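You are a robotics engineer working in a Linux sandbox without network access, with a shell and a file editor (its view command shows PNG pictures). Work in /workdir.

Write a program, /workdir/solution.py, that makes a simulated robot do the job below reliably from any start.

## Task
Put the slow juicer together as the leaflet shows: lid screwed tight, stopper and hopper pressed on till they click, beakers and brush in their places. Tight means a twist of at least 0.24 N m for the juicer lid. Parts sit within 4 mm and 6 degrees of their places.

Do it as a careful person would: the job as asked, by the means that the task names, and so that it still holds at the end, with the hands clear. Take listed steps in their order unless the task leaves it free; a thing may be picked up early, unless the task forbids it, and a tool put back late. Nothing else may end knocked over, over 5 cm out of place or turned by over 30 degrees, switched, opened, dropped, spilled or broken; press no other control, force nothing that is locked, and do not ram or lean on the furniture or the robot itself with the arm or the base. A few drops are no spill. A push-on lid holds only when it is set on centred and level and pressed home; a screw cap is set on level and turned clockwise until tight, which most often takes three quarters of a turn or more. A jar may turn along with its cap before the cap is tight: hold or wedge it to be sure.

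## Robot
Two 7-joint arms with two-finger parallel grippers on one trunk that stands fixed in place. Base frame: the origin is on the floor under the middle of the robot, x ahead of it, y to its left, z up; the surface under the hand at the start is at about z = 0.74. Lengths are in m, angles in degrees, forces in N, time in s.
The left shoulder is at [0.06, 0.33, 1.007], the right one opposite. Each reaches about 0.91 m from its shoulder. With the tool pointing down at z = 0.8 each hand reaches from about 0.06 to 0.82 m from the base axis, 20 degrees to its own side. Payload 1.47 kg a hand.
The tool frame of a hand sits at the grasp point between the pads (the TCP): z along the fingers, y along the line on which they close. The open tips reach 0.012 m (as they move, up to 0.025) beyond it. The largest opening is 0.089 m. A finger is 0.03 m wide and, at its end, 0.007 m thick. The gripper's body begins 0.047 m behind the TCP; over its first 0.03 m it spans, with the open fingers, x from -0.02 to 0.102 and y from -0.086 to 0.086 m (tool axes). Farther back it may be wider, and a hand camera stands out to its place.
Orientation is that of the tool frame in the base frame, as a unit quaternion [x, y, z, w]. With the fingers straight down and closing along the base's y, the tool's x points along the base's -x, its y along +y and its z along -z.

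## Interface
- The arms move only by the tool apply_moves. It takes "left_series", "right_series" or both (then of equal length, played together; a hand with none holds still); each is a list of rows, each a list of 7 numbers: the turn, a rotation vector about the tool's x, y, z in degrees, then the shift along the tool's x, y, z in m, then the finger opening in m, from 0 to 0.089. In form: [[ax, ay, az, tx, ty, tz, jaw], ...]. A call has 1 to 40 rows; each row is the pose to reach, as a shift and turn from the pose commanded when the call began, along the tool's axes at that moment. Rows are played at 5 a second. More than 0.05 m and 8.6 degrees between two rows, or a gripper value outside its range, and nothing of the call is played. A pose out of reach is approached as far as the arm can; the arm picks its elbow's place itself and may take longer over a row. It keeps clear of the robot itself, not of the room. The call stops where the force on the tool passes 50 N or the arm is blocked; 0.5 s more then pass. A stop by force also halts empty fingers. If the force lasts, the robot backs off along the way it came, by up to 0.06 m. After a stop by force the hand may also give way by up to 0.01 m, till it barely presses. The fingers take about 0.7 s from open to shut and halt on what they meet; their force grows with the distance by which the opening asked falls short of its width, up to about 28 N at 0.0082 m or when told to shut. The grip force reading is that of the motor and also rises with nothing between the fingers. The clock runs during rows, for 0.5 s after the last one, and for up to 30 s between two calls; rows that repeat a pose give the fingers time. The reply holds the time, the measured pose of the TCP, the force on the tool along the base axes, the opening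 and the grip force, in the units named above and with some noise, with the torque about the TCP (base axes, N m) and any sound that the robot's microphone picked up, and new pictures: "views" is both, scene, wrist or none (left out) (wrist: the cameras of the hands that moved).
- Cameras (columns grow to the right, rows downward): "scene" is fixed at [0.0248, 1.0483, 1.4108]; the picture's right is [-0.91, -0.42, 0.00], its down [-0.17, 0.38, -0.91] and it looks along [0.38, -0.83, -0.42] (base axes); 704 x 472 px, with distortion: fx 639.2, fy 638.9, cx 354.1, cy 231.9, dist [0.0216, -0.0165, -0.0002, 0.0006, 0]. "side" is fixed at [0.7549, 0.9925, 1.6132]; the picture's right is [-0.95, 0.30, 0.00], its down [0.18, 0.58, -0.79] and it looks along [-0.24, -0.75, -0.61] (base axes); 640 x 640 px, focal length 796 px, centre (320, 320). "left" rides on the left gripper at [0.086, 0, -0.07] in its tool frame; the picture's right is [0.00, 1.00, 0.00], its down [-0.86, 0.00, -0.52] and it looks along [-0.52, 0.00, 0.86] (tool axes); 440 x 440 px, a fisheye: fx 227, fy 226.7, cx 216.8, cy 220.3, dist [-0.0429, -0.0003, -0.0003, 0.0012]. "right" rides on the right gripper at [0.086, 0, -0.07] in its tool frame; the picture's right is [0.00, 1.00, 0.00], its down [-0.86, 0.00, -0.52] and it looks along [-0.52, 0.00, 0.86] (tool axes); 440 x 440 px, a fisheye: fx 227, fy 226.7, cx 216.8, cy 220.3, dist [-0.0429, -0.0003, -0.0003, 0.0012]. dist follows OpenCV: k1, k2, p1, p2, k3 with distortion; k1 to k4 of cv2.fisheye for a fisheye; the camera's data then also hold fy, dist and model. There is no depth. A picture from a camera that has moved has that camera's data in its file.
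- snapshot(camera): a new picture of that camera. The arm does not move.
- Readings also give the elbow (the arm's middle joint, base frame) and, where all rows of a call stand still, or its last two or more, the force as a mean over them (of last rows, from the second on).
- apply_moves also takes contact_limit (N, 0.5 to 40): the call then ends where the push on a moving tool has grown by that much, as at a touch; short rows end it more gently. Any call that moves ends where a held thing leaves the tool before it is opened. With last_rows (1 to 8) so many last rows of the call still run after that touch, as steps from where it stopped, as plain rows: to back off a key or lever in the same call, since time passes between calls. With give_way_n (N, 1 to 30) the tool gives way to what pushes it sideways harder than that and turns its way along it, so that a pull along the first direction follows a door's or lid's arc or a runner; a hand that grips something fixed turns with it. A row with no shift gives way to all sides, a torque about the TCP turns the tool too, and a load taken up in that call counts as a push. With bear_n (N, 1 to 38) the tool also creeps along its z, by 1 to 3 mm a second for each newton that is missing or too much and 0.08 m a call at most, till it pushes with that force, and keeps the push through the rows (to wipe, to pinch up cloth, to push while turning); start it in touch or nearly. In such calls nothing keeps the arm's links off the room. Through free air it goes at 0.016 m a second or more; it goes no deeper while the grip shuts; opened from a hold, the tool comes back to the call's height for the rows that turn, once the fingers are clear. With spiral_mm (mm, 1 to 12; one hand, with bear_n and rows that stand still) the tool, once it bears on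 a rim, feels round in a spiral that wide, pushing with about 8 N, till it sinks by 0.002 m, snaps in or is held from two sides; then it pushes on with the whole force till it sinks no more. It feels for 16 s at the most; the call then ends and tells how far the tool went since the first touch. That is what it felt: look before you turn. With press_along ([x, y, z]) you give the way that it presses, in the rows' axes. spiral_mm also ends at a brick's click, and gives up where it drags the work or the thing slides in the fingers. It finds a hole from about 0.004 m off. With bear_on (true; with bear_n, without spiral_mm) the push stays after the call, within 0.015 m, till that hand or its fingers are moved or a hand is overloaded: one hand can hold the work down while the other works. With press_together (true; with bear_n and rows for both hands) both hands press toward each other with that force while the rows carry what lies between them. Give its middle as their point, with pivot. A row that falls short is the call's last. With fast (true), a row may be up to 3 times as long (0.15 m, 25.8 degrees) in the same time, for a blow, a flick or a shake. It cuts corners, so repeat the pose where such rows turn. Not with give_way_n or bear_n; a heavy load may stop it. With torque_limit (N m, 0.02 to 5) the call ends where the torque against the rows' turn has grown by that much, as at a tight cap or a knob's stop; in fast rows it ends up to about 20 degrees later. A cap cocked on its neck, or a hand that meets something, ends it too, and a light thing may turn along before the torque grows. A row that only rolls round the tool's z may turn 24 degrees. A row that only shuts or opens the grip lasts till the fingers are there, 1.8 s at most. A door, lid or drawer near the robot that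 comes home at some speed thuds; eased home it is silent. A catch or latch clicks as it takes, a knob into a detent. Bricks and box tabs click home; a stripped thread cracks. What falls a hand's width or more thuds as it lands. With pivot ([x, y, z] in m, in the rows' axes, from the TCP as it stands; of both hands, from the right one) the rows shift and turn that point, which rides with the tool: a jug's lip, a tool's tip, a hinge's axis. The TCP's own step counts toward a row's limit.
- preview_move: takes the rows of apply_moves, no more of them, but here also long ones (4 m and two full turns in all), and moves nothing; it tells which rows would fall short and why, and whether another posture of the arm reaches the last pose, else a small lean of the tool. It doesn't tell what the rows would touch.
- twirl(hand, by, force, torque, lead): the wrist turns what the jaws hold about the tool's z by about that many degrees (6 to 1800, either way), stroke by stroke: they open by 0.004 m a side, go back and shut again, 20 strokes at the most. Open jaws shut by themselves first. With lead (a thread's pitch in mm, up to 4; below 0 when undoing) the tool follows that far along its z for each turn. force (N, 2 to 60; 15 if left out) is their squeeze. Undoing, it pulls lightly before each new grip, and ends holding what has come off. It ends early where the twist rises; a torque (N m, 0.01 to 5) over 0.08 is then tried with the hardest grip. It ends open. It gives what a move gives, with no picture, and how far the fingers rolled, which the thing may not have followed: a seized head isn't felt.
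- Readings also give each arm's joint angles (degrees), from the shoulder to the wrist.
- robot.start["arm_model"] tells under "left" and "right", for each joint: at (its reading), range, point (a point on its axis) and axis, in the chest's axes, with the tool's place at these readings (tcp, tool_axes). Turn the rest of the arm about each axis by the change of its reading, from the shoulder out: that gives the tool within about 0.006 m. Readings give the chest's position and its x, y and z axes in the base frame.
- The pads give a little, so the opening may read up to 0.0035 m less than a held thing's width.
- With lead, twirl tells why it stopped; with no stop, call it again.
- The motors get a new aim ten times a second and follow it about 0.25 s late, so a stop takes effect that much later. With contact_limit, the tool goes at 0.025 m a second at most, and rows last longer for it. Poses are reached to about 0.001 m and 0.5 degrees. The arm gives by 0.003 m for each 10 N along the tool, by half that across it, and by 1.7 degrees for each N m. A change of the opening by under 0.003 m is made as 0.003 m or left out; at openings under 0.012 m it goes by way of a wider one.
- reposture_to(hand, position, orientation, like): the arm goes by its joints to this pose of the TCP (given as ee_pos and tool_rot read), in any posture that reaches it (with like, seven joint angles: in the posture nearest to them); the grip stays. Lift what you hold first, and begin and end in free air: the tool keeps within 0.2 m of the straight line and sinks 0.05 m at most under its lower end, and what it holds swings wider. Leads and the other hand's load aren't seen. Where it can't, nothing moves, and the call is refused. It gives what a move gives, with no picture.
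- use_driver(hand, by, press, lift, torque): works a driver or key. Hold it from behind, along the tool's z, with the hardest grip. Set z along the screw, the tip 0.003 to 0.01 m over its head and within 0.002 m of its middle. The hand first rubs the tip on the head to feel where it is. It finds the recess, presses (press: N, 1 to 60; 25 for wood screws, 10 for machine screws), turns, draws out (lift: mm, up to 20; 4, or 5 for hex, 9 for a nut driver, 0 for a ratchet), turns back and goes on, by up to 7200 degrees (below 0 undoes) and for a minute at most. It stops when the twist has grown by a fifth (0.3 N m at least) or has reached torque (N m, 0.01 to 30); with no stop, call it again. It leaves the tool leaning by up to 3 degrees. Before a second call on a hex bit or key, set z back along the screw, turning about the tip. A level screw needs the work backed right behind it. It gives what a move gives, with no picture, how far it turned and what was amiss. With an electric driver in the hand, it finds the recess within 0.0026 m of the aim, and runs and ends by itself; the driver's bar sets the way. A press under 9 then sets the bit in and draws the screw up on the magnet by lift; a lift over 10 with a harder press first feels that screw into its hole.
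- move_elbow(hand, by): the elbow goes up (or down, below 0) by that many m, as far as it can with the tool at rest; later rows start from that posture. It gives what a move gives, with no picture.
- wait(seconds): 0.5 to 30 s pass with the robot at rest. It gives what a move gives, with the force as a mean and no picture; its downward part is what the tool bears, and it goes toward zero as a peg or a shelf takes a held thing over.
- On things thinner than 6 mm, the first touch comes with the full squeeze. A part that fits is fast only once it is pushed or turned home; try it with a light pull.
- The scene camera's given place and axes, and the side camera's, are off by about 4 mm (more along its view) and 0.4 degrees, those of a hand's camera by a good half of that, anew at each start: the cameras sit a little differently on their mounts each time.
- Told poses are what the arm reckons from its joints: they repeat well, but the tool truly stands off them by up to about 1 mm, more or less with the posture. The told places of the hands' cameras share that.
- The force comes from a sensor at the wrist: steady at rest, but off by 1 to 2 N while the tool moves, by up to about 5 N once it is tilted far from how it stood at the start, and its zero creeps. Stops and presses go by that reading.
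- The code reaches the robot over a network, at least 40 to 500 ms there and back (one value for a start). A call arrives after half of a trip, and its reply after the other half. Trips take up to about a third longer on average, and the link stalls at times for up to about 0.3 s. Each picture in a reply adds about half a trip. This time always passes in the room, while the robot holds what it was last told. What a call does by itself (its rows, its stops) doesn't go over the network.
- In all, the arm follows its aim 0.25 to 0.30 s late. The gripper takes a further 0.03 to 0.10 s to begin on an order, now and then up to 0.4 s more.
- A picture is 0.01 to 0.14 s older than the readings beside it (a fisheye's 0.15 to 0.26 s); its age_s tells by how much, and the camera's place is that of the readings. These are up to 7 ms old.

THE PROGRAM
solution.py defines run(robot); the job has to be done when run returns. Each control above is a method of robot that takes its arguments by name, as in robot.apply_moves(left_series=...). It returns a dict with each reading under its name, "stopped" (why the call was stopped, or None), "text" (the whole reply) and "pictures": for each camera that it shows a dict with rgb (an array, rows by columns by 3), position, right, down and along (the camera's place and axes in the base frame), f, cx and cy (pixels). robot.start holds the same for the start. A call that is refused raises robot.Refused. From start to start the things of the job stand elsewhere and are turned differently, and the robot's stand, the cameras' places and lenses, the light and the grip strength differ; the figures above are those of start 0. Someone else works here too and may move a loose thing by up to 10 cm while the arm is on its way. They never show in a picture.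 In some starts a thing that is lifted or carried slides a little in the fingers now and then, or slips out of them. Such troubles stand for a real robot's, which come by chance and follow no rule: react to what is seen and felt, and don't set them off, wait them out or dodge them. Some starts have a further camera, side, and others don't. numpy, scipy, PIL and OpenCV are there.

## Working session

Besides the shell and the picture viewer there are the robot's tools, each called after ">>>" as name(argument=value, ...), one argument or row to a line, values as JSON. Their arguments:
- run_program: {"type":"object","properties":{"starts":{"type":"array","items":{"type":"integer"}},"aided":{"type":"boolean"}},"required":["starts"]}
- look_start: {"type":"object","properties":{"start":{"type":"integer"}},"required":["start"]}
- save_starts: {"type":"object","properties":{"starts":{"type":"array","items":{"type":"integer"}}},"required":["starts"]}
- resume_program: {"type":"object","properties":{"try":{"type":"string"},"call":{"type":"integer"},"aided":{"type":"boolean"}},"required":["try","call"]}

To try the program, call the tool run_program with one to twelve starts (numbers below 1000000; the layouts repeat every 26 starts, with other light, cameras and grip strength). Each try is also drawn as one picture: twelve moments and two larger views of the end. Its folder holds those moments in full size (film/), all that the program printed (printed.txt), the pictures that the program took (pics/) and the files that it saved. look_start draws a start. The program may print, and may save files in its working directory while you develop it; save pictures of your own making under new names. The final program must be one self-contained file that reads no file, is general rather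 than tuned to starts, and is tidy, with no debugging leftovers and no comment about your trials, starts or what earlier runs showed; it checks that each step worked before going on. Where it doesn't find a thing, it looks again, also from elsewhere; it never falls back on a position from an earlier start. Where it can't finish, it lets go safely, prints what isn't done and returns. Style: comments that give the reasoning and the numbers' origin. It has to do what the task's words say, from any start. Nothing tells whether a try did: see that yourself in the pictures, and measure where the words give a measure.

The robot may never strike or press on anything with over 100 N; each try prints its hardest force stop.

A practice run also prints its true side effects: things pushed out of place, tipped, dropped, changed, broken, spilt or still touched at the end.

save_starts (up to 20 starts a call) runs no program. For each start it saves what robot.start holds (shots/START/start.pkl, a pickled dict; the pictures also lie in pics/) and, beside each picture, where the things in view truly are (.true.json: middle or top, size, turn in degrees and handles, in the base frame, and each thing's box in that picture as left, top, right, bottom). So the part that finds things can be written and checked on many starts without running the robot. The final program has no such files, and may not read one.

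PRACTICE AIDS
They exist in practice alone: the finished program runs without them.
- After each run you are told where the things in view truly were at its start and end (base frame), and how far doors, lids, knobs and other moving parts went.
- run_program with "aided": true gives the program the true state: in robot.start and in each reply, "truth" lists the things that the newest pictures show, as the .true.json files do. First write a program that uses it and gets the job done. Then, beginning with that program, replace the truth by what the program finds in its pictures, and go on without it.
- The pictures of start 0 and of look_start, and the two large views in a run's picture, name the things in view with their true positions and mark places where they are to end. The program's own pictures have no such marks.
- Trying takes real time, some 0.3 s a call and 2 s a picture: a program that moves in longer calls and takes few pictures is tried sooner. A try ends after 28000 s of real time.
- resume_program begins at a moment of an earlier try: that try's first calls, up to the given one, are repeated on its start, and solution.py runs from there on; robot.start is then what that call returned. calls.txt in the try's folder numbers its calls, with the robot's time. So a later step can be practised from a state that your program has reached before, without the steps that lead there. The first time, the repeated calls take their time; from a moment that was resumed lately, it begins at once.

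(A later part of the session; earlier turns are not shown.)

>>> run_program(
  starts=[106,107,108,109,110,111],
)

```text
start 106: the program ran to its end; ended at 660 s after 343 calls; force stops 0; side effects: none; picture: runs/032_start106/film.png
truly, at the start (base frame, m): juicer base middle [0.59, -0.03, 0.815], turned -90.0 degrees; juice beaker middle [0.424, 0.244, 0.775], turned 60.0 degrees; pulp beaker middle [0.367, -0.168, 0.775], turned -138.0 degrees; foam sieve middle [0.366, 0.06, 0.753], turned 1.0 degrees; juicing bowl middle [0.638, 0.247, 0.771], turned -88.0 degrees; wiper frame middle [0.369, -0.385, 0.77], turned 26.0 degrees; strainer cone middle [0.566, -0.268, 0.775], turned -98.0 degrees; auger middle [0.746, 0.034, 0.782], turned 70.0 degrees; food pusher middle [0.723, -0.253, 0.788], turned 131.0 degrees; cleaning brush middle [0.457, 0.049, 0.748], turned 24.0 degrees; spout stopper middle [0.494, 0.257, 0.751], turned -94.0 degrees; juicer lid middle [0.724, -0.391, 0.787], turned 82.0 degrees; juicer hopper middle [0.76, 0.185, 0.761], turned 90.0 degrees; feeder flower middle [0.485, 0.415, 0.746], turned -44.0 degrees; bee guard middle [0.555, 0.415, 0.748], turned 90.0 degrees; bee guard middle [0.625, 0.415, 0.748], turned 90.0 degrees
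truly, at the end (base frame, m): juicer base middle [0.59, -0.03, 0.815], turned -90.0 degrees; juice beaker middle [0.589, 0.065, 0.787], turned 75.0 degrees; pulp beaker middle [0.59, -0.125, 0.787], turned -161.0 degrees; foam sieve middle [0.59, 0.065, 0.817], turned -13.0 degrees; juicing bowl middle [0.6, -0.027, 0.876], turned -90.0 degrees; wiper frame middle [0.59, -0.03, 0.888], turned 90.0 degrees; strainer cone middle [0.59, -0.03, 0.893], turned -93.0 degrees; auger middle [0.59, -0.028, 0.903], turned 74.0 degrees; food pusher middle [0.591, -0.029, 0.998], turned 133.0 degrees; cleaning brush middle [0.533, -0.087, 0.808], turned -91.0 degrees; spout stopper middle [0.591, 0.045, 0.878], turned -95.0 degrees; juicer lid middle [0.591, -0.029, 0.944], turned -94.0 degrees; juicer hopper middle [0.591, -0.029, 0.999], turned 91.0 degrees; feeder flower middle [0.485, 0.415, 0.746], turned -44.0 degrees; feeder flower middle [0.485, 0.485, 0.746], turned -67.0 degrees; bee guard middle [0.555, 0.415, 0.748], turned 90.0 degrees
The juicer is put together.

start 107: the program ran to its end; ended at 750 s after 349 calls; force stops 0; side effects: none; picture: runs/032_start107/film.png
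truly, at the start (base frame, m): juicer base middle [0.594, -0.018, 0.815], turned -90.0 degrees; juice beaker middle [0.309, 0.176, 0.775], turned 174.0 degrees; pulp beaker middle [0.587, -0.221, 0.775], turned 118.0 degrees; foam sieve middle [0.424, 0.2, 0.753], turned -132.0 degrees; juicing bowl middle [0.614, 0.255, 0.771], turned -83.0 degrees; wiper frame middle [0.463, -0.38, 0.77], turned 85.0 degrees; strainer cone middle [0.306, -0.194, 0.775], turned 51.0 degrees; auger middle [0.743, -0.169, 0.782], turned 13.0 degrees; food pusher middle [0.609, -0.353, 0.788], turned -167.0 degrees; cleaning brush middle [0.426, -0.009, 0.748], turned 34.0 degrees; spout stopper middle [0.72, 0.076, 0.751], turned -80.0 degrees; juicer lid middle [0.802, -0.373, 0.787], turned -95.0 degrees; juicer hopper middle [0.751, 0.2, 0.761], turned 91.0 degrees
truly, at the end (base frame, m): juicer base middle [0.594, -0.018, 0.815], turned -90.0 degrees; juice beaker middle [0.595, 0.077, 0.787], turned -152.0 degrees; pulp beaker middle [0.595, -0.114, 0.787], turned 114.0 degrees; foam sieve middle [0.595, 0.077, 0.817], turned -144.0 degrees; juicing bowl middle [0.604, -0.016, 0.876], turned -90.0 degrees; wiper frame middle [0.593, -0.018, 0.888], turned 94.0 degrees; strainer cone middle [0.594, -0.018, 0.893], turned 47.0 degrees; auger middle [0.596, -0.017, 0.903], turned 19.0 degrees; food pusher middle [0.595, -0.016, 0.998], turned -167.0 degrees; cleaning brush middle [0.538, -0.074, 0.808], turned -90.0 degrees; spout stopper middle [0.594, 0.057, 0.878], turned -109.0 degrees; juicer lid middle [0.594, -0.017, 0.944], turned 79.0 degrees; juicer hopper middle [0.594, -0.017, 0.999], turned 92.0 degrees; feeder flower middle [0.485, 0.415, 0.746], turned -44.0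 degrees; feeder flower middle [0.485, 0.485, 0.746], turned -67.0 degrees; bee guard middle [0.555, 0.415, 0.748], turned 90.0 degrees
The juicer is put together.

start 108: the program ran to its end; ended at 804 s after 400 calls; force stops 0; side effects: none; picture: runs/032_start108/film.png
truly, at the start (base frame, m): juicer base middle [0.643, 0.028, 0.815], turned 9.0 degrees; juice beaker middle [0.382, -0.055, 0.775], turned 95.0 degrees; pulp beaker middle [0.42, -0.159, 0.775], turned -46.0 degrees; foam sieve middle [0.433, 0.235, 0.753], turned 129.0 degrees; juicing bowl middle [0.645, 0.236, 0.771], turned -90.0 degrees; wiper frame middle [0.401, -0.294, 0.77], turned -146.0 degrees; strainer cone middle [0.554, -0.263, 0.775], turned 140.0 degrees; auger middle [0.512, -0.148, 0.782], turned -178.0 degrees; food pusher middle [0.769, -0.302, 0.788], turned -118.0 degrees; cleaning brush middle [0.449, -0.005, 0.748], turned 13.0 degrees; spout stopper middle [0.519, 0.311, 0.751], turned -9.0 degrees; juicer lid middle [0.711, -0.415, 0.787], turned -7.0 degrees; juicer hopper middle [0.76, 0.185, 0.761], turned 90.0 degrees; feeder flower middle [0.485, 0.415, 0.746], turned -44.0 degrees; bee guard middle [0.555, 0.415, 0.748], turned 90.0 degrees; feeder flower middle [0.485, 0.485, 0.746], turned -67.0 degrees
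truly, at the end (base frame, m): juicer base middle [0.643, 0.028, 0.815], turned 9.0 degrees; juice beaker middle [0.549, 0.013, 0.787], turned 105.0 degrees; pulp beaker middle [0.738, 0.044, 0.787], turned -40.0 degrees; foam sieve middle [0.549, 0.013, 0.817], turned -14.0 degrees; juicing bowl middle [0.639, 0.036, 0.876], turned 9.0 degrees; wiper frame middle [0.642, 0.028, 0.888], turned -81.0 degrees; strainer cone middle [0.642, 0.029, 0.893], turned -152.0 degrees; auger middle [0.641, 0.028, 0.903], turned -174.0 degrees; food pusher middle [0.643, 0.028, 0.998], turned -124.0 degrees; cleaning brush middle [0.708, -0.019, 0.808], turned 5.0 degrees; spout stopper middle [0.569, 0.016, 0.878], turned -45.0 degrees; juicer lid middle [0.642, 0.027, 0.944], turned -114.0 degrees; juicer hopper middle [0.642, 0.027, 0.999], turned 85.0 degrees; feeder flower middle [0.485, 0.415, 0.746], turned -44.0 degrees; feeder flower middle [0.485, 0.485, 0.746], turned -67.0 degrees; bee guard middle [0.555, 0.415, 0.748], turned 90.0 degrees
Setback: something has been moved
The juicer is put together.

start 109: the program ran to its end; ended at 669 s after 333 calls; force stops 0; side effects: none; picture: runs/032_start109/film.png
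truly, at the start (base frame, m): juicer base middle [0.584, -0.023, 0.815], turned 85.0 degrees; juice beaker middle [0.333, -0.1, 0.775], turned 53.0 degrees; pulp beaker middle [0.426, -0.286, 0.775], turned 108.0 degrees; foam sieve middle [0.467, 0.262, 0.753], turned 28.0 degrees; juicing bowl middle [0.652, 0.251, 0.771], turned -95.0 degrees; wiper frame middle [0.449, -0.405, 0.77], turned -156.0 degrees; strainer cone middle [0.567, -0.256, 0.775], turned -108.0 degrees; auger middle [0.703, -0.252, 0.782], turned -99.0 degrees; food pusher middle [0.764, -0.359, 0.788], turned -115.0 degrees; cleaning brush middle [0.428, -0.043, 0.748], turned -6.0 degrees; spout stopper middle [0.423, 0.116, 0.751], turned 51.0 degrees; juicer lid middle [0.606, -0.394, 0.787], turned -83.0 degrees; juicer hopper middle [0.833, 0.294, 0.761], turned -77.0 degrees; feeder flower middle [0.485, 0.415, 0.746], turned -44.0 degrees; bee guard middle [0.555, 0.415, 0.748], turned 90.0 degrees; feeder flower middle [0.485, 0.485, 0.746], turned -67.0 degrees
truly, at the end (base frame, m): juicer base middle [0.584, -0.023, 0.815], turned 85.0 degrees; juice beaker middle [0.575, -0.118, 0.787], turned 53.0 degrees; pulp beaker middle [0.592, 0.072, 0.787], turned 151.0 degrees; foam sieve middle [0.575, -0.118, 0.817], turned 26.0 degrees; juicing bowl middle [0.575, -0.024, 0.876], turned 86.0 degrees; wiper frame middle [0.584, -0.023, 0.888], turned 179.0 degrees; strainer cone middle [0.583, -0.022, 0.893], turned -100.0 degrees; auger middle [0.584, -0.024, 0.903], turned -102.0 degrees; food pusher middle [0.584, -0.023, 0.998], turned -123.0 degrees; cleaning brush middle [0.652, 0.027, 0.808], turned -112.0 degrees; spout stopper middle [0.579, -0.097, 0.878], turned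 31.0 degrees; juicer lid middle [0.584, -0.023, 0.944], turned 91.0 degrees; juicer hopper middle [0.584, -0.023, 0.999], turned -80.0 degrees; feeder flower middle [0.485, 0.415, 0.746], turned -44.0 degrees; feeder flower middle [0.485, 0.485, 0.746], turned -67.0 degrees; bee guard middle [0.555, 0.415, 0.748], turned 90.0 degrees
The juicer is put together.

start 110: the program ran to its end; ended at 815 s after 395 calls; force stops 0; side effects: none; picture: runs/032_start110/film.png
truly, at the start (base frame, m): juicer base middle [0.603, -0.027, 0.815], turned -93.0 degrees; juice beaker middle [0.421, 0.137, 0.775], turned -96.0 degrees; pulp beaker middle [0.403, -0.254, 0.775], turned -39.0 degrees; foam sieve middle [0.369, 0.029, 0.753], turned -7.0 degrees; juicing bowl middle [0.573, 0.27, 0.771], turned -99.0 degrees; wiper frame middle [0.559, -0.323, 0.77], turned 61.0 degrees; strainer cone middle [0.381, -0.12, 0.775], turned 82.0 degrees; auger middle [0.743, -0.099, 0.782], turned -84.0 degrees; food pusher middle [0.752, -0.237, 0.788], turned 79.0 degrees; cleaning brush middle [0.476, -0.033, 0.748], turned 3.0 degrees; spout stopper middle [0.764, -0.015, 0.751], turned 172.0 degrees; juicer lid middle [0.709, -0.417, 0.787], turned 1.0 degrees; juicer hopper middle [0.723, 0.189, 0.761], turned 97.0 degrees
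truly, at the end (base frame, m): juicer base middle [0.603, -0.027, 0.815], turned -93.0 degrees; juice beaker middle [0.608, 0.069, 0.787], turned -119.0 degrees; pulp beaker middle [0.598, -0.123, 0.787], turned -22.0 degrees; foam sieve middle [0.608, 0.068, 0.817], turned -38.0 degrees; juicing bowl middle [0.613, -0.026, 0.876], turned -92.0 degrees; wiper frame middle [0.604, -0.027, 0.888], turned 89.0 degrees; strainer cone middle [0.603, -0.027, 0.893], turned 80.0 degrees; auger middle [0.603, -0.029, 0.903], turned -87.0 degrees; food pusher middle [0.604, -0.027, 0.998], turned 74.0 degrees; cleaning brush middle [0.543, -0.08, 0.808], turned -94.0 degrees; spout stopper middle [0.606, 0.047, 0.878], turned 140.0 degrees; juicer lid middle [0.604, -0.027, 0.944], turned -159.0 degrees; juicer hopper middle [0.604, -0.027, 0.999], turned 96.0 degrees; feeder flower middle [0.485, 0.415, 0.746], turned -44.0 degrees; feeder flower middle [0.485, 0.485, 0.746], turned -67.0 degrees; bee guard middle [0.555, 0.415, 0.748], turned 90.0 degrees
Setback: the fingers met something
Setback: the foam sieve is not where it was
Setback: the juicer hopper slipped out of the fingers
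The juicer is put together.

start 111: the program ran to its end; ended at 679 s after 343 calls; force stops 0; side effects: none; picture: runs/032_start111/film.png
truly, at the start (base frame, m): juicer base middle [0.584, -0.028, 0.815], turned -89.0 degrees; juice beaker middle [0.311, 0.173, 0.775], turned 51.0 degrees; pulp beaker middle [0.564, -0.343, 0.775], turned 103.0 degrees; foam sieve middle [0.367, -0.034, 0.753], turned -170.0 degrees; juicing bowl middle [0.55, 0.268, 0.771], turned -93.0 degrees; wiper frame middle [0.334, -0.337, 0.77], turned -126.0 degrees; strainer cone middle [0.49, -0.232, 0.775], turned 86.0 degrees; auger middle [0.751, 0.08, 0.782], turned -168.0 degrees; food pusher middle [0.741, -0.216, 0.788], turned -11.0 degrees; cleaning brush middle [0.447, -0.093, 0.748], turned -7.0 degrees; spout stopper middle [0.726, -0.041, 0.751], turned 17.0 degrees; juicer lid middle [0.756, -0.379, 0.787], turned 93.0 degrees; juicer hopper middle [0.72, 0.231, 0.761], turned 93.0 degrees; feeder flower middle [0.485, 0.415, 0.746], turned -44.0 degrees; bee guard middle [0.555, 0.415, 0.748], turned 90.0 degrees; bee guard middle [0.625, 0.415, 0.748], turned 90.0 degrees
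truly, at the end (base frame, m): juicer base middle [0.584, -0.028, 0.815], turned -89.0 degrees; juice beaker middle [0.581, 0.067, 0.787], turned 84.0 degrees; pulp beaker middle [0.586, -0.124, 0.787], turned 107.0 degrees; foam sieve middle [0.581, 0.067, 0.817], turned -173.0 degrees; juicing bowl middle [0.595, -0.026, 0.876], turned -89.0 degrees; wiper frame middle [0.584, -0.026, 0.888], turned -90.0 degrees; strainer cone middle [0.583, -0.027, 0.893], turned 93.0 degrees; auger middle [0.583, -0.027, 0.903], turned 154.0 degrees; food pusher middle [0.585, -0.026, 0.998], turned -9.0 degrees; cleaning brush middle [0.528, -0.085, 0.808], turned -90.0 degrees; spout stopper middle [0.584, 0.047, 0.878], turned 19.0 degrees; juicer lid middle [0.585, -0.027, 0.944], turned -89.0 degrees; juicer hopper middle [0.585, -0.027, 0.999], turned 96.0 degrees; feeder flower middle [0.485, 0.415, 0.746], turned -44.0 degrees; feeder flower middle [0.485, 0.485, 0.746], turned -67.0 degrees; bee guard middle [0.555, 0.415, 0.748], turned 90.0 degrees
The juicer is put together.
```

```bash
cd /workdir; cp solution.py /tmp/final_032.py; cp -r src /tmp/src_032; cat src/30_parts.py src/50_world.py
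```

```text
# ---------------------------------------------------------------------------
# The juicer. Shapes (mm) and colours were measured in close pictures, places
# follow the leaflet. A part's frame is at the middle of its foot, z up; the
# base's and the bowl's x runs from JUICE to PULP.
# ---------------------------------------------------------------------------

AROUND = np.arange(0, 360, 15)            # sides from which a part may be taken
SPINS = np.array([turn("z", side) for side in AROUND])


class Grip:
    """Where the pads take a part (mm), and all the tool poses that do so.

    The pads close along y on the point (0, out, height), with their tips `bite` beyond it.
    A part too wide for the jaws is taken by its wall, which may lean. The tool may pitch
    about the closing line, as this leaves the pads flat on the part; the first pitch is best.
    Height and bite may be given for each pitch.
    """

    def __init__(self, width, height, bite, pitches=(0, 15, 30, 45), out=0, lean=0, spare=20):
        self.width, self.open = width * MM, min(OPEN, (width + spare) * MM)
        self.pivot = shift(z=tip_depth(self.width) - 10 * MM)        # what a part swings about
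        self.by_wall = out > 0
        styles = [(rank, shift(0, out * MM, z * MM) @ turn("x", -lean) @ turn("z", flip)
                   @ turn("y", sign * pitch) @ POINT_DOWN
                   @ shift(z=deep * MM - tip_depth(self.width)))
                  for rank, (pitch, z, deep) in enumerate(np.broadcast(pitches, height, bite))
                  for sign in ((1, -1) if pitch else (1,)) for flip in ((0, 180) if out else (0,))]
        self.rank = np.repeat([rank for rank, _ in styles], len(AROUND))
        self.tools = np.vstack([SPINS @ tool for _, tool in styles])


class Part:
    """One part of the juicer.

    colour: brightness, red over green and blue over green, as logs of the ratio to the table's.
    grips: the usual one, then one for when it has fallen over, with the pads off the table.
    host, place: what it fits on, and where in that part's frame (mm). Heights over that place
    (mm): free, where it is clear of everything; meets, where it first has to fit; proud, where
    it rests until it is fastened; drop, where the fingers run out of room and let go.
    period: the turn after which it looks the same, 0 if it is round.
    tilts: those at which it can rest on the table, the likeliest first.
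    """

    def __init__(self, name, colour, pieces, grips=(), host=None, place=(0, 0, 0),
                 free=0, meets=0, proud=0, drop=0, period=0, tilts=(0,)):
        self.name, self.colour, self.grips, self.period = name, np.array(colour), grips, period
        self.host, self.place = host, pose(np.array(place) * MM)
        self.free, self.meets, self.proud, self.drop = np.array([free, meets, proud, drop]) * MM
        self.solid = Solid(*pieces)
        self.body = Solid(*(p for p in pieces if isinstance(p, Coil)
                            or isinstance(p, Lathe) and not p.at.any()))       # less lugs and ribs
        self.spots = self.body.points[::len(self.body.points) // 40 + 1]
        self.rests = [self.body.resting(tilt) if tilt else standing(0, 0) for tilt in tilts]
        # At the table a hand can turn a part over by 100 degrees; from there it topples by itself.
        self.lays = self.rests[:2] + [self.body.resting(80)] * (180 in tilts and tilts[1] < 70)


BEAKER_RING = [(31, 9, 0), (34, 9, 0), (34, 17.6), (31, 17.6)]
BASE = Part("base", (-1.1, 0.98, 0), [
    Block((-139.6, 139.6), (-77, 77), (0, 10)),
    Lathe([(0, 9), (56.9, 10.6), (53.8, 95.6), (54.5, 104), (29.8, 104, 0), (29.8, 109.2),
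           (5, 109.2, 0), (5, 149), (0, 151)]),
    Lathe(BEAKER_RING, (96, 0)), Lathe(BEAKER_RING, (-96, 0)),
    Lathe([(8.9, 10, 0), (12.7, 10.6), (12.7, 40), (8.9, 40)], (56, -60.3)),
    Block((-17.3, 17.3), (46.5, 72), (10, 109)),
    Block((-17, -8), (57.5, 73), (109, 134)), Block((8, 17), (57.5, 73), (109, 134))],
    period=360)
BEAKER = [Lathe([(0, 0), (28.5, 0), (29, 70), (26, 70), (26, 3, 0), (0, 3)])]
BEAKER_GRIPS = [Grip(58, 52, 10), Grip(58, (40, 35, 30, 25), 10, (60, 90, 120, 135))]
JUICE = Part("juice beaker", (0, 0.01, -0.03), BEAKER, BEAKER_GRIPS,
             BASE, (-96, 0, 12), free=26, meets=6, tilts=(0, 90, 180))
PULP = Part("pulp beaker", (-1.0, -0.5, -0.5), BEAKER, BEAKER_GRIPS,
            BASE, (96, 0, 12), free=26, meets=6, tilts=(0, 90, 180))
SIEVE = Part("foam sieve", (-0.25, 0, 0.02), [
    Lathe([(0, 0), (21, 0), (24.5, 17, 0), (29.5, 17.5), (29.5, 27), (21.8, 27), (21.8, 17),
           (18, 2, 0), (0, 2)])],
    [Grip(59, 22, 6), Grip(59, (22, 6.5, 2.5), (9, 9, 16), (70, 120, 142))],
    JUICE, (0, 0, 52), free=38, meets=18, drop=4, tilts=(0, 64, 180))
BOWL = Part("juicing bowl", (-0.35, -0.05, 0.05), [
    Lathe([(6, 0, 0), (52, 0), (52, 12), (52, 62), (49, 62), (49, 12.5), (6, 12.5)]),
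    Block((-86, -50), (-10.7, 10.7), (8, 21)), Block((50, 81.2), (-13.5, 13.5), (11, 25.6)),
    Block((-6.1, 6.1), (50, 70.7), (14.5, 27.5)),
    Lathe([(0, 21), (3.8, 21), (3.8, 31), (0, 31)], (-74.4, 0))],
    [Grip(5, 50, (12, 12, 8, 3), out=49.5)],
    BASE, (0, 0, 105), free=66, meets=46, period=360, tilts=(0, 90))
STOPPER = Part("spout stopper", (-0.6, 0.25, 0.45), [
    Lathe([(0, 12), (4, 12, 0), (4, 0), (8.8, 0), (8.8, 14, 0), (10.3, 17, 0), (10.3, 21),
           (5, 22, 0), (0, 22)])],
    [Grip(21, 18, 11), Grip(20, (7, 11, 11, 11, 12), (-5.5, 1, 6, 1, -4), (45, 65, 85, 105, 141))],
    BOWL, (-74.4, 0, 21.5), free=30, meets=10, proud=1.5, tilts=(0, 85, 180))
WIPER = Part("wiper frame", (-0.5, 0.55, -0.5), [
    Lathe([(40, 0), (46.5, 0), (46.5, 8), (40, 8)]),
    Lathe([(42, 47), (48, 47), (48, 61), (42, 61)]),
    *[Block((42, 46.5), (-4.5, 4.5), (8, 47), yaw) for yaw in (45, 135, 225, 315)]],
    [Grip(8, 54, 9, out=44), Grip(8, 4, 9, (135, 150), out=43)],
    BOWL, (0, 0, 12.5), free=70, meets=50, drop=6, period=90, tilts=(0, 88, 180))
STRAINER = Part("strainer cone", (-0.85, 0, 0.01), [
    Lathe([(6, 0, 0), (26.5, 0), (39, 56, 0), (40.7, 56), (40.7, 71), (37, 71), (37, 56),
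           (23.5, 3), (6, 3, 0)])],
    [Grip(81, 64, 6, (0, 6, 20, 35, 60)), Grip(63, 10, 6, (90, 120, 135)),
     Grip(4, 64, (6, 4, 2), (0, 15, 30), out=39, spare=16)],
    BASE, (0, 0, 117.5), free=80, meets=34, drop=6, tilts=(0, 76, 180))
AUGER = Part("auger", (-0.95, 0.31, -0.31), [
    Lathe([(0, 0), (18.9, 0), (18.1, 14, 0), (17.3, 54.5, 0), (15.7, 59.5, 0), (11, 65.5, 0),
           (10.5, 84), (0, 84)]),
    Coil((16, 9.8), (27.2, 54.3), 2.25, 3.7), Coil((10.5, 11.3), (22.2, 55.8), 2.25, 2.2)],
    [Grip(22, 76, (8, 6, 3, 0)), Grip(22, 80, 8, (60, 80))],
    BASE, (0, 0, 120.5), free=87, meets=30, period=360, tilts=(0, 78))
LID = Part("juicer lid", (-0.52, -0.01, 0.04), [
    Lathe([(52, 0, 0), (56.2, 0), (56.2, 14), (54, 14, 0), (53.2, 35.4, 0), (50.2, 40, 0),
           (20.7, 40, 0), (20.7, 95), (17.3, 95), (17.3, 37, 0), (50, 34, 0)])],
    [Grip(42, 78, 10), Grip(42, 72, 8, (60, 75, 90, 115)), Grip(6, 5, 7, (165, 145), out=54)],
    BOWL, (0, 0, 52.3), free=66, meets=12, proud=2, tilts=(0, 119))
HOPPER = Part("juicer hopper", (0.1, 0.02, -0.03), [
    Lathe([(21.5, 0), (25.5, 0), (25.5, 14, 0), (27, 16, 0), (45, 42), (42, 42), (24, 17),
           (17.5, 17), (17.5, 14, 0), (21.5, 14, 0)])],
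    [Grip(4, 34, (8, 6, 4, 2), out=38, lean=35, spare=16), Grip(52, -2, 8, (120, 135, 142))],
    LID, (0, 0, 80.7), free=34, meets=14, proud=1.5, tilts=(0, 65, 180))
PUSHER = Part("food pusher", (-1.2, 0, 0), [
    Lathe([(0, 0), (15.4, 0), (15.4, 47.5, 0), (21.5, 49.4), (11.9, 50.5, 0), (11.9, 82, 0),
           (14.1, 87, 0), (14.1, 93.1, 0), (10.7, 96, 0), (0, 96)])],
    [Grip(28, 89, 12), Grip(28, 80, (0, 3, 9), (45, 60, 90))],
    HOPPER, (0, 0, -28), free=86, meets=45, tilts=(0, 83, 100))
# The brush lies flat and has to stand, so the hand leans 45 degrees one way, then the other.
BRUSH = Part("cleaning brush", (-0.5, -0.35, 0.48), [
    Lathe([(0, 0), (6.9, 0), (7.8, 24, 0), (7.8, 61, 0), (6.6, 78, 0), (0, 78)]),
    Block((-6.6, 6.6), (-5.7, 2.4), (76, 112)), Block((-4.9, 4.9), (2.4, 13.6), (80, 110))],
    [Grip(16, 47, -7, (45, 55, 35)), Grip(16, 47, (5, 0), (90, 70))],
    BASE, (56, -60.3, 12), free=48, meets=30, period=360, tilts=(90,))
BRUSH_HEAD = Grip(20, 98, 0, (40, 25, 55), spare=16)

STEPS = (JUICE, PULP, SIEVE, BOWL, STOPPER, WIPER, STRAINER, AUGER, LID, HOPPER, PUSHER, BRUSH)

Touches = namedtuple("Touches", "tools rank jaw")


def fingertips(point, jaw, leans, spins, toe=0, sides=AROUND):
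    """Tool poses that set the fingertips on a point (mm) turned round a part's axis.

    A leaning tool touches with its lower edge, so it is set back by toe mm for each degree.
    """
    choices = list(product(sides, leans, spins))
    tools = [turn("z", side) @ pose(np.array(point) * MM) @ turn("y", lean)
             @ shift(x=-toe * MM * lean) @ turn("z", spin) @ POINT_DOWN
             @ shift(z=-tip_depth(jaw)) for side, lean, spin in choices]
    return Touches(np.array(tools), np.array([lean / 10 for _, lean, _ in choices]), jaw)


ON_STOPPER = fingertips((0, 0, 22), 0, (0, 15, 25), (90, 270), toe=0.28)
# Half open, the fingers bear on both sides of the funnel, which centres them.
IN_HOPPER = fingertips((0, 0, 22), 0.03, (0, 10, 20), (0, 180), toe=0.35)
ON_BOWL = fingertips((51.5, 0, 62), 0, (20, 30, 40), (0, 180), sides=range(-90, 91, 15))


# ---------------------------------------------------------------------------
# What is known of the room
# ---------------------------------------------------------------------------

AMPLE = 0.03                              # more clearance than this is worth nothing more
SHEET = Solid(Block((0, 306), (-205, 205), (-8, 0)))              # x runs up the sheet
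LEAFLET = Solid(*SHEET.pieces, Block((0, 220), (-205, 205), (-120, 0), sharp=False))    # and stand
LEAFLET_LEAN = turn("y", -60)
# Tall things to keep off, with y from the wall: a door post, and the leaflet of another kit.
FIXTURES = (Solid(Block((80, 200), (-50, 15), (0, 900))),
            Solid(Block((790, 1000), (990, 1400), (0, 280))))


class Setback(Exception):
    """A step did not go as planned; look again and have another try."""


class World:
    def __init__(self):
        self.at = {}                      # the pose of each part that is neither held nor lost
        self.lost = {}                    # where a lost part was last known to be
        self.missing = set()              # lost parts that have been looked for in vain
        self.fitted = set()               # the base, and the parts that are in their places on it
        self.fastened = set()             # those that have clicked home or been screwed tight
        self.wall = None                  # y of the wall on the right
        self.leaflet = None

    def things(self, without=None):
        return [(part.solid, T) for part, T in self.at.items() if part is not without]

    def spots(self):
        return np.vstack([carry(T, part.spots) for part, T in self.at.items()] + [np.zeros((0, 3))])

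    def seat(self, part):
        if part.host not in self.at:
            raise Setback(f"the {part.host.name} is lost")
        return self.at[part.host] @ part.place

    def guests(self, part):
        return [guest for guest in self.fitted if guest.host is part]

    def move(self, part, T):
        """A part is seen at T; what sits on it has come along."""
        before = self.lost.pop(part) if part in self.lost else self.at[part]
        for guest in self.guests(part):
            self.move(guest, T @ inverse(before) @ self.at[guest])
        self.at[part] = T
        self.missing.discard(part)

    def lose(self, part, T):
        self.at.pop(part, None)
        self.fitted.discard(part)
        self.lost[part] = T

    def buried(self, part):
        """Whether another part lies in the way of lifting this one."""
        rises = np.linspace(0.01, 0.04 + part.free, 8)[:, None, None] * UP
        swept = carry(self.at[part], part.body.points) + rises
        return any((solid.distance(carry(inverse(T), swept)) < -3 * MM).any()
                   for other, T in self.at.items()
                   if other is not part and (solid := other.solid).lowest(T) > swept[0, :, 2].min())

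    def hiders(self, point, eyes):
        """How many parts hide a point from each eye."""
        count = np.zeros(len(eyes))
        for solid, T in self.things():
            local = carry(inverse(T), np.vstack([point, eyes]))
            count += solid.hides(np.tile(local[0], (len(eyes), 1)), local[1:])
        return count

    def gaps(self, middles, radii, *without):
        """Clearance of each ball. What is known less well counts as that much thicker."""
        radii = np.broadcast_to(radii, middles.shape[:-1])
        gaps = np.minimum(middles[..., 2] - TABLE, middles[..., 1] - self.wall - 6 * MM) - radii
        things = [(part.solid, T, 0 if part in self.fitted else 3 * MM)
                  for part, T in self.at.items() if part not in without]
        if sought := [part for part in self.lost if part not in self.missing]:
            # A lost part may be anywhere near where it was, or lie on top of the juicer.
            things += [(part.solid, self.lost[part], 0.06) for part in sought]
            things += [(part.solid, shift(z=0.07) @ self.at[part], 0.02) for part in self.fitted]
        things += [(solid, standing(0, self.wall), 6 * MM) for solid in FIXTURES]
        if self.leaflet is not None:
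            things.append((LEAFLET, self.leaflet, 6 * MM))
        for solid, T, doubt in things:
            away = middles - carry(T, solid.middle)[0]
            near = np.einsum("...i,...i", away, away) < (solid.size + radii + doubt + AMPLE) ** 2
            if near.any():
                distance = solid.distance(carry(inverse(T), middles[near]))
                gaps[near] = np.minimum(gaps[near], distance - radii[near] - doubt)
        return np.minimum(gaps, AMPLE)

    def hand_gap(self, tools, balls, *without):
        return self.gaps(carry(tools, balls[:, :3]), balls[:, 3], *without).min(-1)

    def places_aside(self, part):
        """Poses on a clear patch of the table before each arm in which a part can be left."""
        taken = np.vstack([carry(T, solid.points) for solid, T in self.things(part)])[:, :2]
        room = KDTree(taken).query(TABLE_SPOTS[:, :2])[0].clip(None, part.solid.size + 0.07)
        spots = [TABLE_SPOTS[np.argmax(room - 2 * norm(TABLE_SPOTS[:, :2] - (0.43, y)) ** 2)]
                 for y in (0.18, -0.18)]
        return [shift(*spot[:2]) @ spin @ rest for rest in part.lays for spot in spots
                for spin in (SPINS[::4] if is_lying(rest) else SPINS[:1])]
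```

```bash
cd /workdir && cat src/65_plans.py src/20_body.py
```

```text
# ---------------------------------------------------------------------------
# Choosing an arm, a grip and a posture
# ---------------------------------------------------------------------------

BACK = 0.045                              # this far back along its fingers a hand is off any part
LOW = 0.035                               # how high a part is carried over the bare table
PULLS = np.vstack([far * SPINS[:, :3, 0] for far in (0.07, 0.16)])     # out of a tight spot
SET_DOWN = 5 * MM                         # a part put aside may drop so far, to spare the fingers

Option = namedtuple("Option", "cost arm index q grip", defaults=[None])


def visits(tools, jaw, rise=0.0):
    """For each tool pose a hand's way: down from aloft, in along its fingers, and straight up."""
    back = tools @ shift(z=-BACK)
    return np.stack([aloft(back, hand_balls(jaw)), back, tools, shift(z=rise) @ tools], 1)


def rise_from(part, T):
    """How far a part has to go straight up from T; on the juicer, first out of what it is in."""
    return LOW + part.free * (part.solid.lowest(T) > TABLE + 8 * MM)


def spin_costs(part):
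    """What it costs to put a part on its seat turned by each of AROUND from the leaflet's way.

    The bowl's lug fits one way only. The others would fit any way; the brush can be turned later.
    """
    off = np.abs(wrap(AROUND, part.period or 1))
    costs = {BOWL: np.where(off, np.inf, 0), WIPER: np.where(off, 4, 0), BRUSH: off / 60}
    return costs.get(part, 0 * off)


def aside_costs(part, place):
    """The same for a place on the table, where no spout or bristle may point down."""
    return np.where(part.solid.lowest(place @ SPINS) > TABLE - 1.5 * MM, 0, np.inf)


class Planner:
    def __init__(self, world, arms):
        self.world, self.arms = world, arms
        self.random = np.random.default_rng(0)
        # So that tries at a step differ: the postures begun in, and chance added to all costs.
        self.tried, self.whim = [], 0.0

    def hand_cost(self, part, paths, jaw, last_jaw):
        """How tight these ways past a part are for the hand; infinite where it has no room."""
        palm = self.world.hand_gap(paths[:, 2], PALM_BALLS).clip(None, 0.02)
        fingers = np.where(palm > 3 * MM, AMPLE, 0)
        for k in range(paths.shape[1] - 1, 0, -1):
            live = fingers > 0
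            poses = np.linspace(paths[live, k - 1], paths[live, k], 4, axis=1)
            balls = hand_balls(last_jaw if k == paths.shape[1] - 1 else jaw)
            gaps = self.world.hand_gap(poses, balls, part).min(1)
            fingers[live] = np.minimum(fingers[live], gaps)
        return np.where(fingers > 0.3 * MM,
                        2 * (1 - fingers.clip(None, 0.01) / 0.01) + 2 * (1 - palm / 0.02), np.inf)

    def grip_visits(self, part, grip, T, tools):
        paths = visits(tools, grip.open, rise_from(part, T))
        return paths, self.hand_cost(part, paths, grip.open, grip.width)

    def touch_visits(self, part, touches):
        paths = visits(self.world.at[part] @ touches.tools, touches.jaw)
        return paths, self.hand_cost(part, paths, touches.jaw, touches.jaw) + touches.rank

    def reach(self, arm, paths, cost, other=None):
        q, cost = arm.reach(paths, cost, other)
        repeats = sum(norm(q - before) < 0.3 for by, before in self.tried if by is arm)
        return q, cost + 2 * repeats + self.whim * self.random.random(len(cost))

    def options(self, paths, cost, arms, other=None):
        """The paths that one of these arms can follow, best first."""
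        found = []
        for arm in arms:
            q, costs = self.reach(arm, paths, cost, other)
            costs += 0.1 * norm(q - arm.q)
            found += [Option(costs[k], arm, k, q[k]) for k in np.flatnonzero(np.isfinite(costs))]
        return sorted(found, key=lambda option: option.cost)

    def access(self, part, T):
        """For each arm and grip, the postures and costs of its tool poses on a part at T."""
        found = {}
        for order, grip in enumerate(part.grips):
            paths, cost = self.grip_visits(part, grip, T, T @ grip.tools)
            for arm in self.arms:
                found[arm, grip] = self.reach(arm, paths, cost + grip.rank / 2 + 1.5 * order)
        return found

    def link(self, here, there, spin_cost):
        """The best Option with which a part can be taken in one place and let go in another."""
        found, sides = [], len(AROUND)
        for (arm, grip), (q0, cost0) in here.items():
            # A grip arrives in the same style, from any side at the cost of that spin.
            (q1, cost1), each = there[arm, grip], np.arange(len(q0))[:, None]
            onward = each // sides * sides + (each + np.arange(sides)) % sides
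            swing = norm(q1[onward] - q0[:, None])      # over half a turn, rows go the wrong way
            cost = cost0 + 0.1 * norm(q0 - arm.q) + np.min(
                cost1[onward] + spin_cost + 0.3 * swing + 4 * (swing > 2.8), 1)
            found.append(Option(cost.min(), arm, cost.argmin(), q0[cost.argmin()], grip))
        return min(found, key=lambda option: option.cost)

    def first_move(self, part):
        """How to take a part, and where to set it down for a new grip if no one grip will do."""
        world = self.world
        places = [world.at[part], *world.places_aside(part)]

        @cache
        def access(k, rise):
            return self.access(part, shift(z=rise) @ (world.seat(part) if k is None else places[k]))

        @cache
        def move(a, b):
            if b is None:
                return self.link(access(a, 0), access(b, part.proud + part.drop), spin_costs(part))
            return self.link(access(a, 0), access(b, SET_DOWN), aside_costs(part, places[b]))

        ways = [(0.0, [0])]
        for _ in range(3):
            ended = [(cost + move(way[-1], None).cost, way) for cost, way in ways]
            cost, way = min(ended, default=(np.inf, []))
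            if cost < np.inf:
                return (move(0, way[1]), places[way[1]]) if way[1:] else (move(0, None), None)
            ways = [(cost + move(way[-1], k).cost, way + [k]) for cost, way in ways
                    for k in range(1, len(places)) if move(way[-1], k).cost < np.inf]
        return None, None

    def pull_cost(self, part, pull):
        """How hard a part would be to take after a level shift; infinite if that is blocked."""
        world, T = self.world, self.world.at[part]
        swept = carry(T, part.solid.points) + 5 * MM * UP + np.linspace(0, pull, 10)[:, None]

        def meets(*without):
            gaps = world.gaps(swept, 0, *without).min(1)
            return gaps.min() < min(gaps[0], 3 * MM) - 2 * MM

        if meets(*(set(world.at) - world.fitted)):    # loose parts would only be pushed along
            return np.inf
        easiest = min(cost.min() for _, cost in self.access(part, pose(pull) @ T).values())
        off_middle = norm((middle_of(part, T) + pull)[:2] - (0.45, 0))      # both hands reach there
        return min(easiest, 14) + 10 * meets(part) + 20 * off_middle

    def rakes(self, part, count=30000):
        """Ways, drawn by lot, for shut fingertips to come down behind a part and draw it clear."""
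        T, lot, tips = self.world.at[part], self.random, finger_balls(0)
        low, middle, tips = part.solid.lowest(T), middle_of(part, T), tips[tips[:, 2] > 0.01]
        cost = np.array([self.pull_cost(part, pull) for pull in PULLS])
        k = lot.choice(np.flatnonzero(cost <= cost.min() + 12), count)
        behind, beside, up, side, lean, spin = lot.uniform(
            (0, -4 * MM, 2 * MM, 0, 0, 0),
            (part.solid.size + 0.03, 4 * MM, middle[2] - low + 5 * MM, 360, 60, 360), (count, 6)).T
        tools = np.tile(np.eye(4), (count, 1, 1))
        attitudes = Rotation.from_euler("ZYZ", np.c_[side, lean, spin], degrees=True)
        along = unit(PULLS[k])
        tools[:, :3, :3] = attitudes.as_matrix()
        tools[:, :3, 3] = middle - behind[:, None] * along + beside[:, None] * np.cross(UP, along)
        tools = tools @ POINT_DOWN @ shift(z=-tip_depth(0))
        tools[:, 2, 3] += low + up - underside(tools, tips)
        # Within a short way it has to be the tips that meet the part.
        ahead = carry(tools, tips[:, :3]) + 0.014 * along[:, None]
        meet = np.flatnonzero(part.solid.distance(carry(inverse(T), ahead)).min(1) < 0)
        live = meet[self.world.hand_gap(tools[meet], hand_balls(0)) > 1 * MM][:600]
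        ends = tools[live]
        ends[:, :3, 3] += PULLS[k[live]]
        paths = np.hstack([visits(tools[live], 0)[:, :3], visits(ends, 0)[:, 2::-1]])
        awkward = lean / 30 + 100 * (up + abs(beside))          # best is upright, low and central
        return paths, self.hand_cost(part, paths, 0, 0) + (cost[k] + awkward)[live]

    def low_ways(self, start, goal, balls):
        """Ways between two tool poses, each as low as is clear, and their costs.

        A part that slips takes least harm from a short fall on the bare table, far from its edge.
        """
        share = np.linspace(0, 1, 22)
        straight = np.array([between(start, goal, s) for s in share])
        across = np.outer(np.sin(np.pi * share), [*np.cross(UP, (goal - start)[:3, 3]), 0, 0, 0])
        ways = np.array([small(bulge * across) @ straight for bulge in (0, 0.2, -0.2, 0.45, -0.45)])
        if abs(yaw := yaw_of(goal @ inverse(start))) > 120:     # the wrist may need the long way
            others = small(twist(about_z=-np.sign(yaw) * 360 * share)) @ ways
            others[..., 3] = ways[..., 3]
            ways = np.vstack([ways, others])
        gone = np.cumsum(norm(np.diff(ways[..., :2, 3], axis=1, prepend=ways[:, :1, :2, 3])), 1)
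        ramps = 2 * np.abs(gone[:, None] - gone[..., None])
        at_start, at_goal = self.world.hand_gap(np.array([start, goal]), balls) - 3 * MM
        need = np.minimum(at_start + 0.2 * gone, at_goal + 0.2 * (gone[:, -1:] - gone))
        need = need.clip(None, 0.025)                           # less only close to a tight end
        depth = ways[..., 2, 3] - underside(ways, balls)
        least = np.full(depth.shape, TABLE + LOW)
        least[:, [0, -1]] = underside(np.array([start, goal]), balls)
        height, tight = np.zeros(depth.shape), np.zeros(depth.shape, bool)
        for _ in range(30):
            before, height = height, np.max(least[:, None] - ramps, 2)
            ways[..., 2, 3], risen = height + depth, height > before
            if not risen.any():
                break
            tight[risen] = self.world.hand_gap(ways[risen], balls) < need[risen]
            least[tight] = height[tight] + 0.012
        risk = 0.05 + height - TABLE + 3 * np.maximum(0, 0.3 - ways[..., 0, 3])
        return ways, np.where(tight.any(1), np.inf, 30 * risk.mean(1) * gone[:, -1])

    def carriage(self, arm, paths, cost, choices):
        """The path to go on with after a carry, and the low way to its beginning, if any."""
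        found, balls = [], arm.balls()
        turns = np.array([apart(arm.aim, path[0])[1] for path in paths])
        for k in sorted(choices, key=lambda k: cost[k] + turns[k] / 90):
            ways, risk = self.low_ways(arm.aim, paths[k, 0], balls)
            onward = np.hstack([ways, np.tile(paths[k], (len(ways), 1, 1, 1))])
            strain = arm.follow(np.tile(arm.q, (len(ways), 1)), onward)
            j = np.argmin(risk + strain)
            if risk[j] + strain[j] < np.inf:
                total = cost[k] + turns[k] / 90 + risk[j] + strain[j]
                found.append((total, k, [*ways[j], paths[k, 0]]))
                if strain[j] < 1 or len(found) == 4:
                    break
        return min(found)[1:] if found else (None, None)

    def begin(self, options, jaw):
        """Travel to the best option that has a clear way to it, with the other arm at rest."""
        for _, arm, index, q, _ in options[:8]:
            self.tried.append((arm, q))
            arm.other.rest()
            if jaw != arm.jaw:
                arm.rise()
                arm.set_jaw(jaw)
            if arm.travel(q):
                return arm, index
        raise Setback("no hand can get there")


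# ---------------------------------------------------------------------------
# The robot's body: kinematics, and balls that cover hand and arm
# ---------------------------------------------------------------------------

OPEN = 0.089
CAMERA_AT = np.array([0.086, 0.0, -0.07])
POINT_DOWN = turn("y", 180)               # fingers down, camera on the robot's side
# The pads of the open fingers (mm, tool frame), measured in the hands' pictures.
OPEN_PADS = Solid(*[Block((-14.3, 14.3), (44.6, 53.3), (-28.2, 10.7), yaw) for yaw in (0, 180)])


def tip_depth(jaw):
    """How far the tips reach beyond the TCP: they swing on 55 mm links, 12 to 25 mm."""
    return np.sqrt(0.055 ** 2 - (jaw / 2 - 0.009) ** 2) - 0.030


def row_of_balls(a, b, count):
    return np.linspace(a, b, count)


def finger_balls(jaw):
    """Balls (x, y, z, radius in the tool frame) over both fingers and their links."""
    y, z = jaw / 2 / MM, tip_depth(jaw) / MM
    side = np.vstack(
        [row_of_balls((-13, y + 3.5, z - back, 3.5), (13, y + 3.5, z - back, 3.5), 5)
         for back in (3, 13, 24, 35)]
        + [row_of_balls((x, y + 6, z - 12, 4), (x, y + 10, z - 44, 8), 4) for x in (-8, 8)]
        + [row_of_balls((x, y + 18, z - 52, 8), (x, 0.85 * y + 42, z - 70 - y / 10, 10), 3)
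           for x in (-5, 5)])
    return np.vstack([side, side * [1, -1, 1, 1]]) * MM


PALM_BALLS = np.vstack(
    [row_of_balls((x, -41, -57, 12), (x, 41, -57, 12), 6) for x in (-12, 12)]
    + [row_of_balls((0, -27, -80, 31), (0, 27, -80, 31), 3),
       row_of_balls((0, -17, -112, 36), (0, 17, -112, 36), 2),
       row_of_balls((0, 0, -140, 42), (0, 0, -255, 44), 5),
       [(0, 42, -160, 14)],                                              # cable gland
       row_of_balls((-48, -10, -90, 15), (-48, 10, -90, 15), 2),         # box on the back
       row_of_balls((-48, -10, -107, 15), (-48, 10, -107, 15), 2),
       row_of_balls((45, 0, -113, 8), (70, 0, -94, 8), 3),               # camera's rod
       [(88, 0, -78, 21)]]) * MM                                         # camera

HAND_HULL = np.array([(0, -35, -20, 50), (0, 35, -20, 50), (0, 0, -90, 66), (0, 0, -170, 56),
                      (78, 0, -84, 34)]) * MM                            # the same, roughly


def hand_balls(jaw):
    return np.vstack([finger_balls(jaw), PALM_BALLS])


# Balls over the links, measured in the fixed cameras' pictures. Each set hangs on one
# hinge: (index of the hinge, index of the roll joint along the link, balls), a ball being
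# (forward, outward along the hinge, along the link, radius) in mm from the hinge's point.
LINK_BALLS = (
    (1, 2, [(0, -65, 0, 62), (0, -70, 70, 52), (0, -55, 135, 56), (0, 0, 160, 58)]),
    (3, 2, [(-45, -10, -55, 54), (0, 0, 0, 54)]),
    (3, 4, [(0, 64, 0, 50), (40, 66, 50, 44), (72, 60, 105, 46), (78, -5, 120, 52),
            (78, 10, 185, 50)]),
    (5, 4, [(0, 20, -105, 48), (0, 45, -55, 44), (0, 48, 0, 46), (0, -5, 0, 48)]),
)
COLUMN = 0.066                            # radius of the pillar under each shoulder
LEVERS = np.array([0.5, 0.7, 0.4, 0.5, 0.3, 0.35, 0.1])     # hand's travel for a radian of a joint


class Chain:
    """Kinematics of one arm, for many postures at a time (radians, shape n x 7)."""

    def __init__(self, start, side):
        model = start["arm_model"][side]
        chest = pose(start["chest position"], np.array(start["chest axes"]).T)
        self.rest = np.radians(model["at"])
        self.low, self.high = np.radians(model["range"]).T
        self.points = carry(chest, np.array(model["point"]))
        self.axes = unit(np.array(model["axis"]) @ chest[:3, :3].T)
        tool = chest @ pose(model["tcp"], np.array(model["tool_axes"]).T)
        self.tool = pose(tool[:3, 3], Rotation.from_matrix(tool[:3, :3]).as_matrix())
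        self.cross = np.array([np.cross(np.eye(3), a) for a in self.axes])
        self.shoulder = self.points[1]
        self.sense = np.sign(self.axes[0, 2])       # the left arm is the right one's mirror image

    def forward(self, q):
        """Tool poses, and a point on and the axis of each joint."""
        R, t = np.tile(np.eye(3), (len(q), 1, 1)), np.zeros((len(q), 3))
        points, axes = np.empty((2, len(q), 7, 3))
        for i, K in enumerate(self.cross):
            points[:, i], axes[:, i] = R @ self.points[i] + t, R @ self.axes[i]
            a = (q[:, i] - self.rest[i])[:, None, None]
            R = R @ (np.eye(3) + np.sin(a) * K + (1 - np.cos(a)) * (K @ K))
            t = points[:, i] - R @ self.points[i]
        T = np.tile(np.eye(4), (len(q), 1, 1))
        T[:, :3, :3], T[:, :3, 3] = R, t
        return T @ self.tool, points, axes

    def solve(self, q, goals, swivel=None, rounds=5):
        """Postures that reach the goals from q, and whether they do.

        Without swivel the joints change as little as they can, which is how the robot
        itself follows rows. With it, the elbow leans so many radians to the arm's left.
        """
        for _ in range(rounds):
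            T, points, axes = self.forward(q)
            spin = Rotation.from_matrix(goals[:, :3, :3] @ np.swapaxes(T[:, :3, :3], 1, 2))
            miss = np.hstack([goals[:, :3, 3] - T[:, :3, 3], 0.3 * spin.as_rotvec()])
            J = np.concatenate([np.cross(axes, T[:, None, :3, 3] - points), 0.3 * axes], 2)
            if swivel is not None:
                elbow, wrist = points[:, 3] - self.shoulder, points[:, 5] - self.shoulder
                left = unit(np.cross(UP, wrist))
                across = (np.cos(swivel)[:, None] * left
                          - np.sin(swivel)[:, None] * np.cross(unit(wrist), left))
                share = np.sum(elbow * wrist, 1) / np.sum(wrist * wrist, 1)
                rate = np.cross(axes, points[:, 3:4] - points) * (np.arange(7) < 3)[:, None]
                rate -= (share[:, None, None] * np.cross(axes, points[:, 5:6] - points)
                         * (np.arange(7) < 4)[:, None])
                J = np.concatenate([J, rate @ across[:, :, None]], 2)
                miss = np.c_[miss, -np.sum(across * elbow, 1)]
            error = norm(miss)
            if error.max() < 0.05 * MM:
                break
            damping = (1e-5 + 0.1 * error ** 2)[:, None, None] * np.eye(miss.shape[1])
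            pull = np.linalg.solve(np.swapaxes(J, 1, 2) @ J + damping, miss[..., None])
            step = (J @ pull)[..., 0]
            q = q + step / np.maximum(1, np.abs(step).max(1) / 0.5)[:, None]
        return q, error < 0.7 * MM

    def postures(self, goals, swivel):
        """Elbow-up postures for the goals, with the last joint within its one turn."""
        away = goals[:, :3, 3] - 0.25 * goals[:, :3, 2] - self.shoulder
        q = np.tile(np.radians([0.0, 25, 0, 95, 0, 60, 0]), (len(goals), 1))
        q[:, 0] = self.sense * (np.arctan2(away[:, 1], away[:, 0]) + swivel)
        q[:, 2] = -self.sense * swivel
        rest = np.swapaxes(self.forward(q)[0], 1, 2)[:, :3, :3] @ goals[:, :3, :3]
        roll = np.arctan2(rest[:, 1, 0] - rest[:, 0, 1], rest[:, 0, 0] + rest[:, 1, 1])
        q[:, 6] = self.sense * roll
        q, reached = self.solve(q, goals, swivel, rounds=22)
        q[:, 6] = wrap(q[:, 6], 2 * np.pi)
        return q, reached & self.easy(q)

    def easy(self, q):
        """Off the joints' ends, and off the straight elbow, which lies at 23 degrees."""
        spare = np.minimum(q - self.low, self.high - q).min(-1)
        return (spare > np.radians(7)) & (q[..., 3] > np.radians(34))

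    def link_balls(self, points, axes):
        """Middles (n x k x 3) and radii of the balls over the arm's links."""
        middles, radii = [], []
        for hinge, roll, balls in LINK_BALLS:
            balls = np.array(balls) * MM
            y, z = axes[:, hinge], self.sense * axes[:, roll]
            frame = np.stack([np.cross(y, z) * (1 if roll == 2 else -1), -self.sense * y, z], 1)
            middles.append(points[:, None, hinge] + balls[:, :3] @ frame)
            radii.append(balls[:, 3])
        return np.concatenate(middles, 1), np.concatenate(radii)
```

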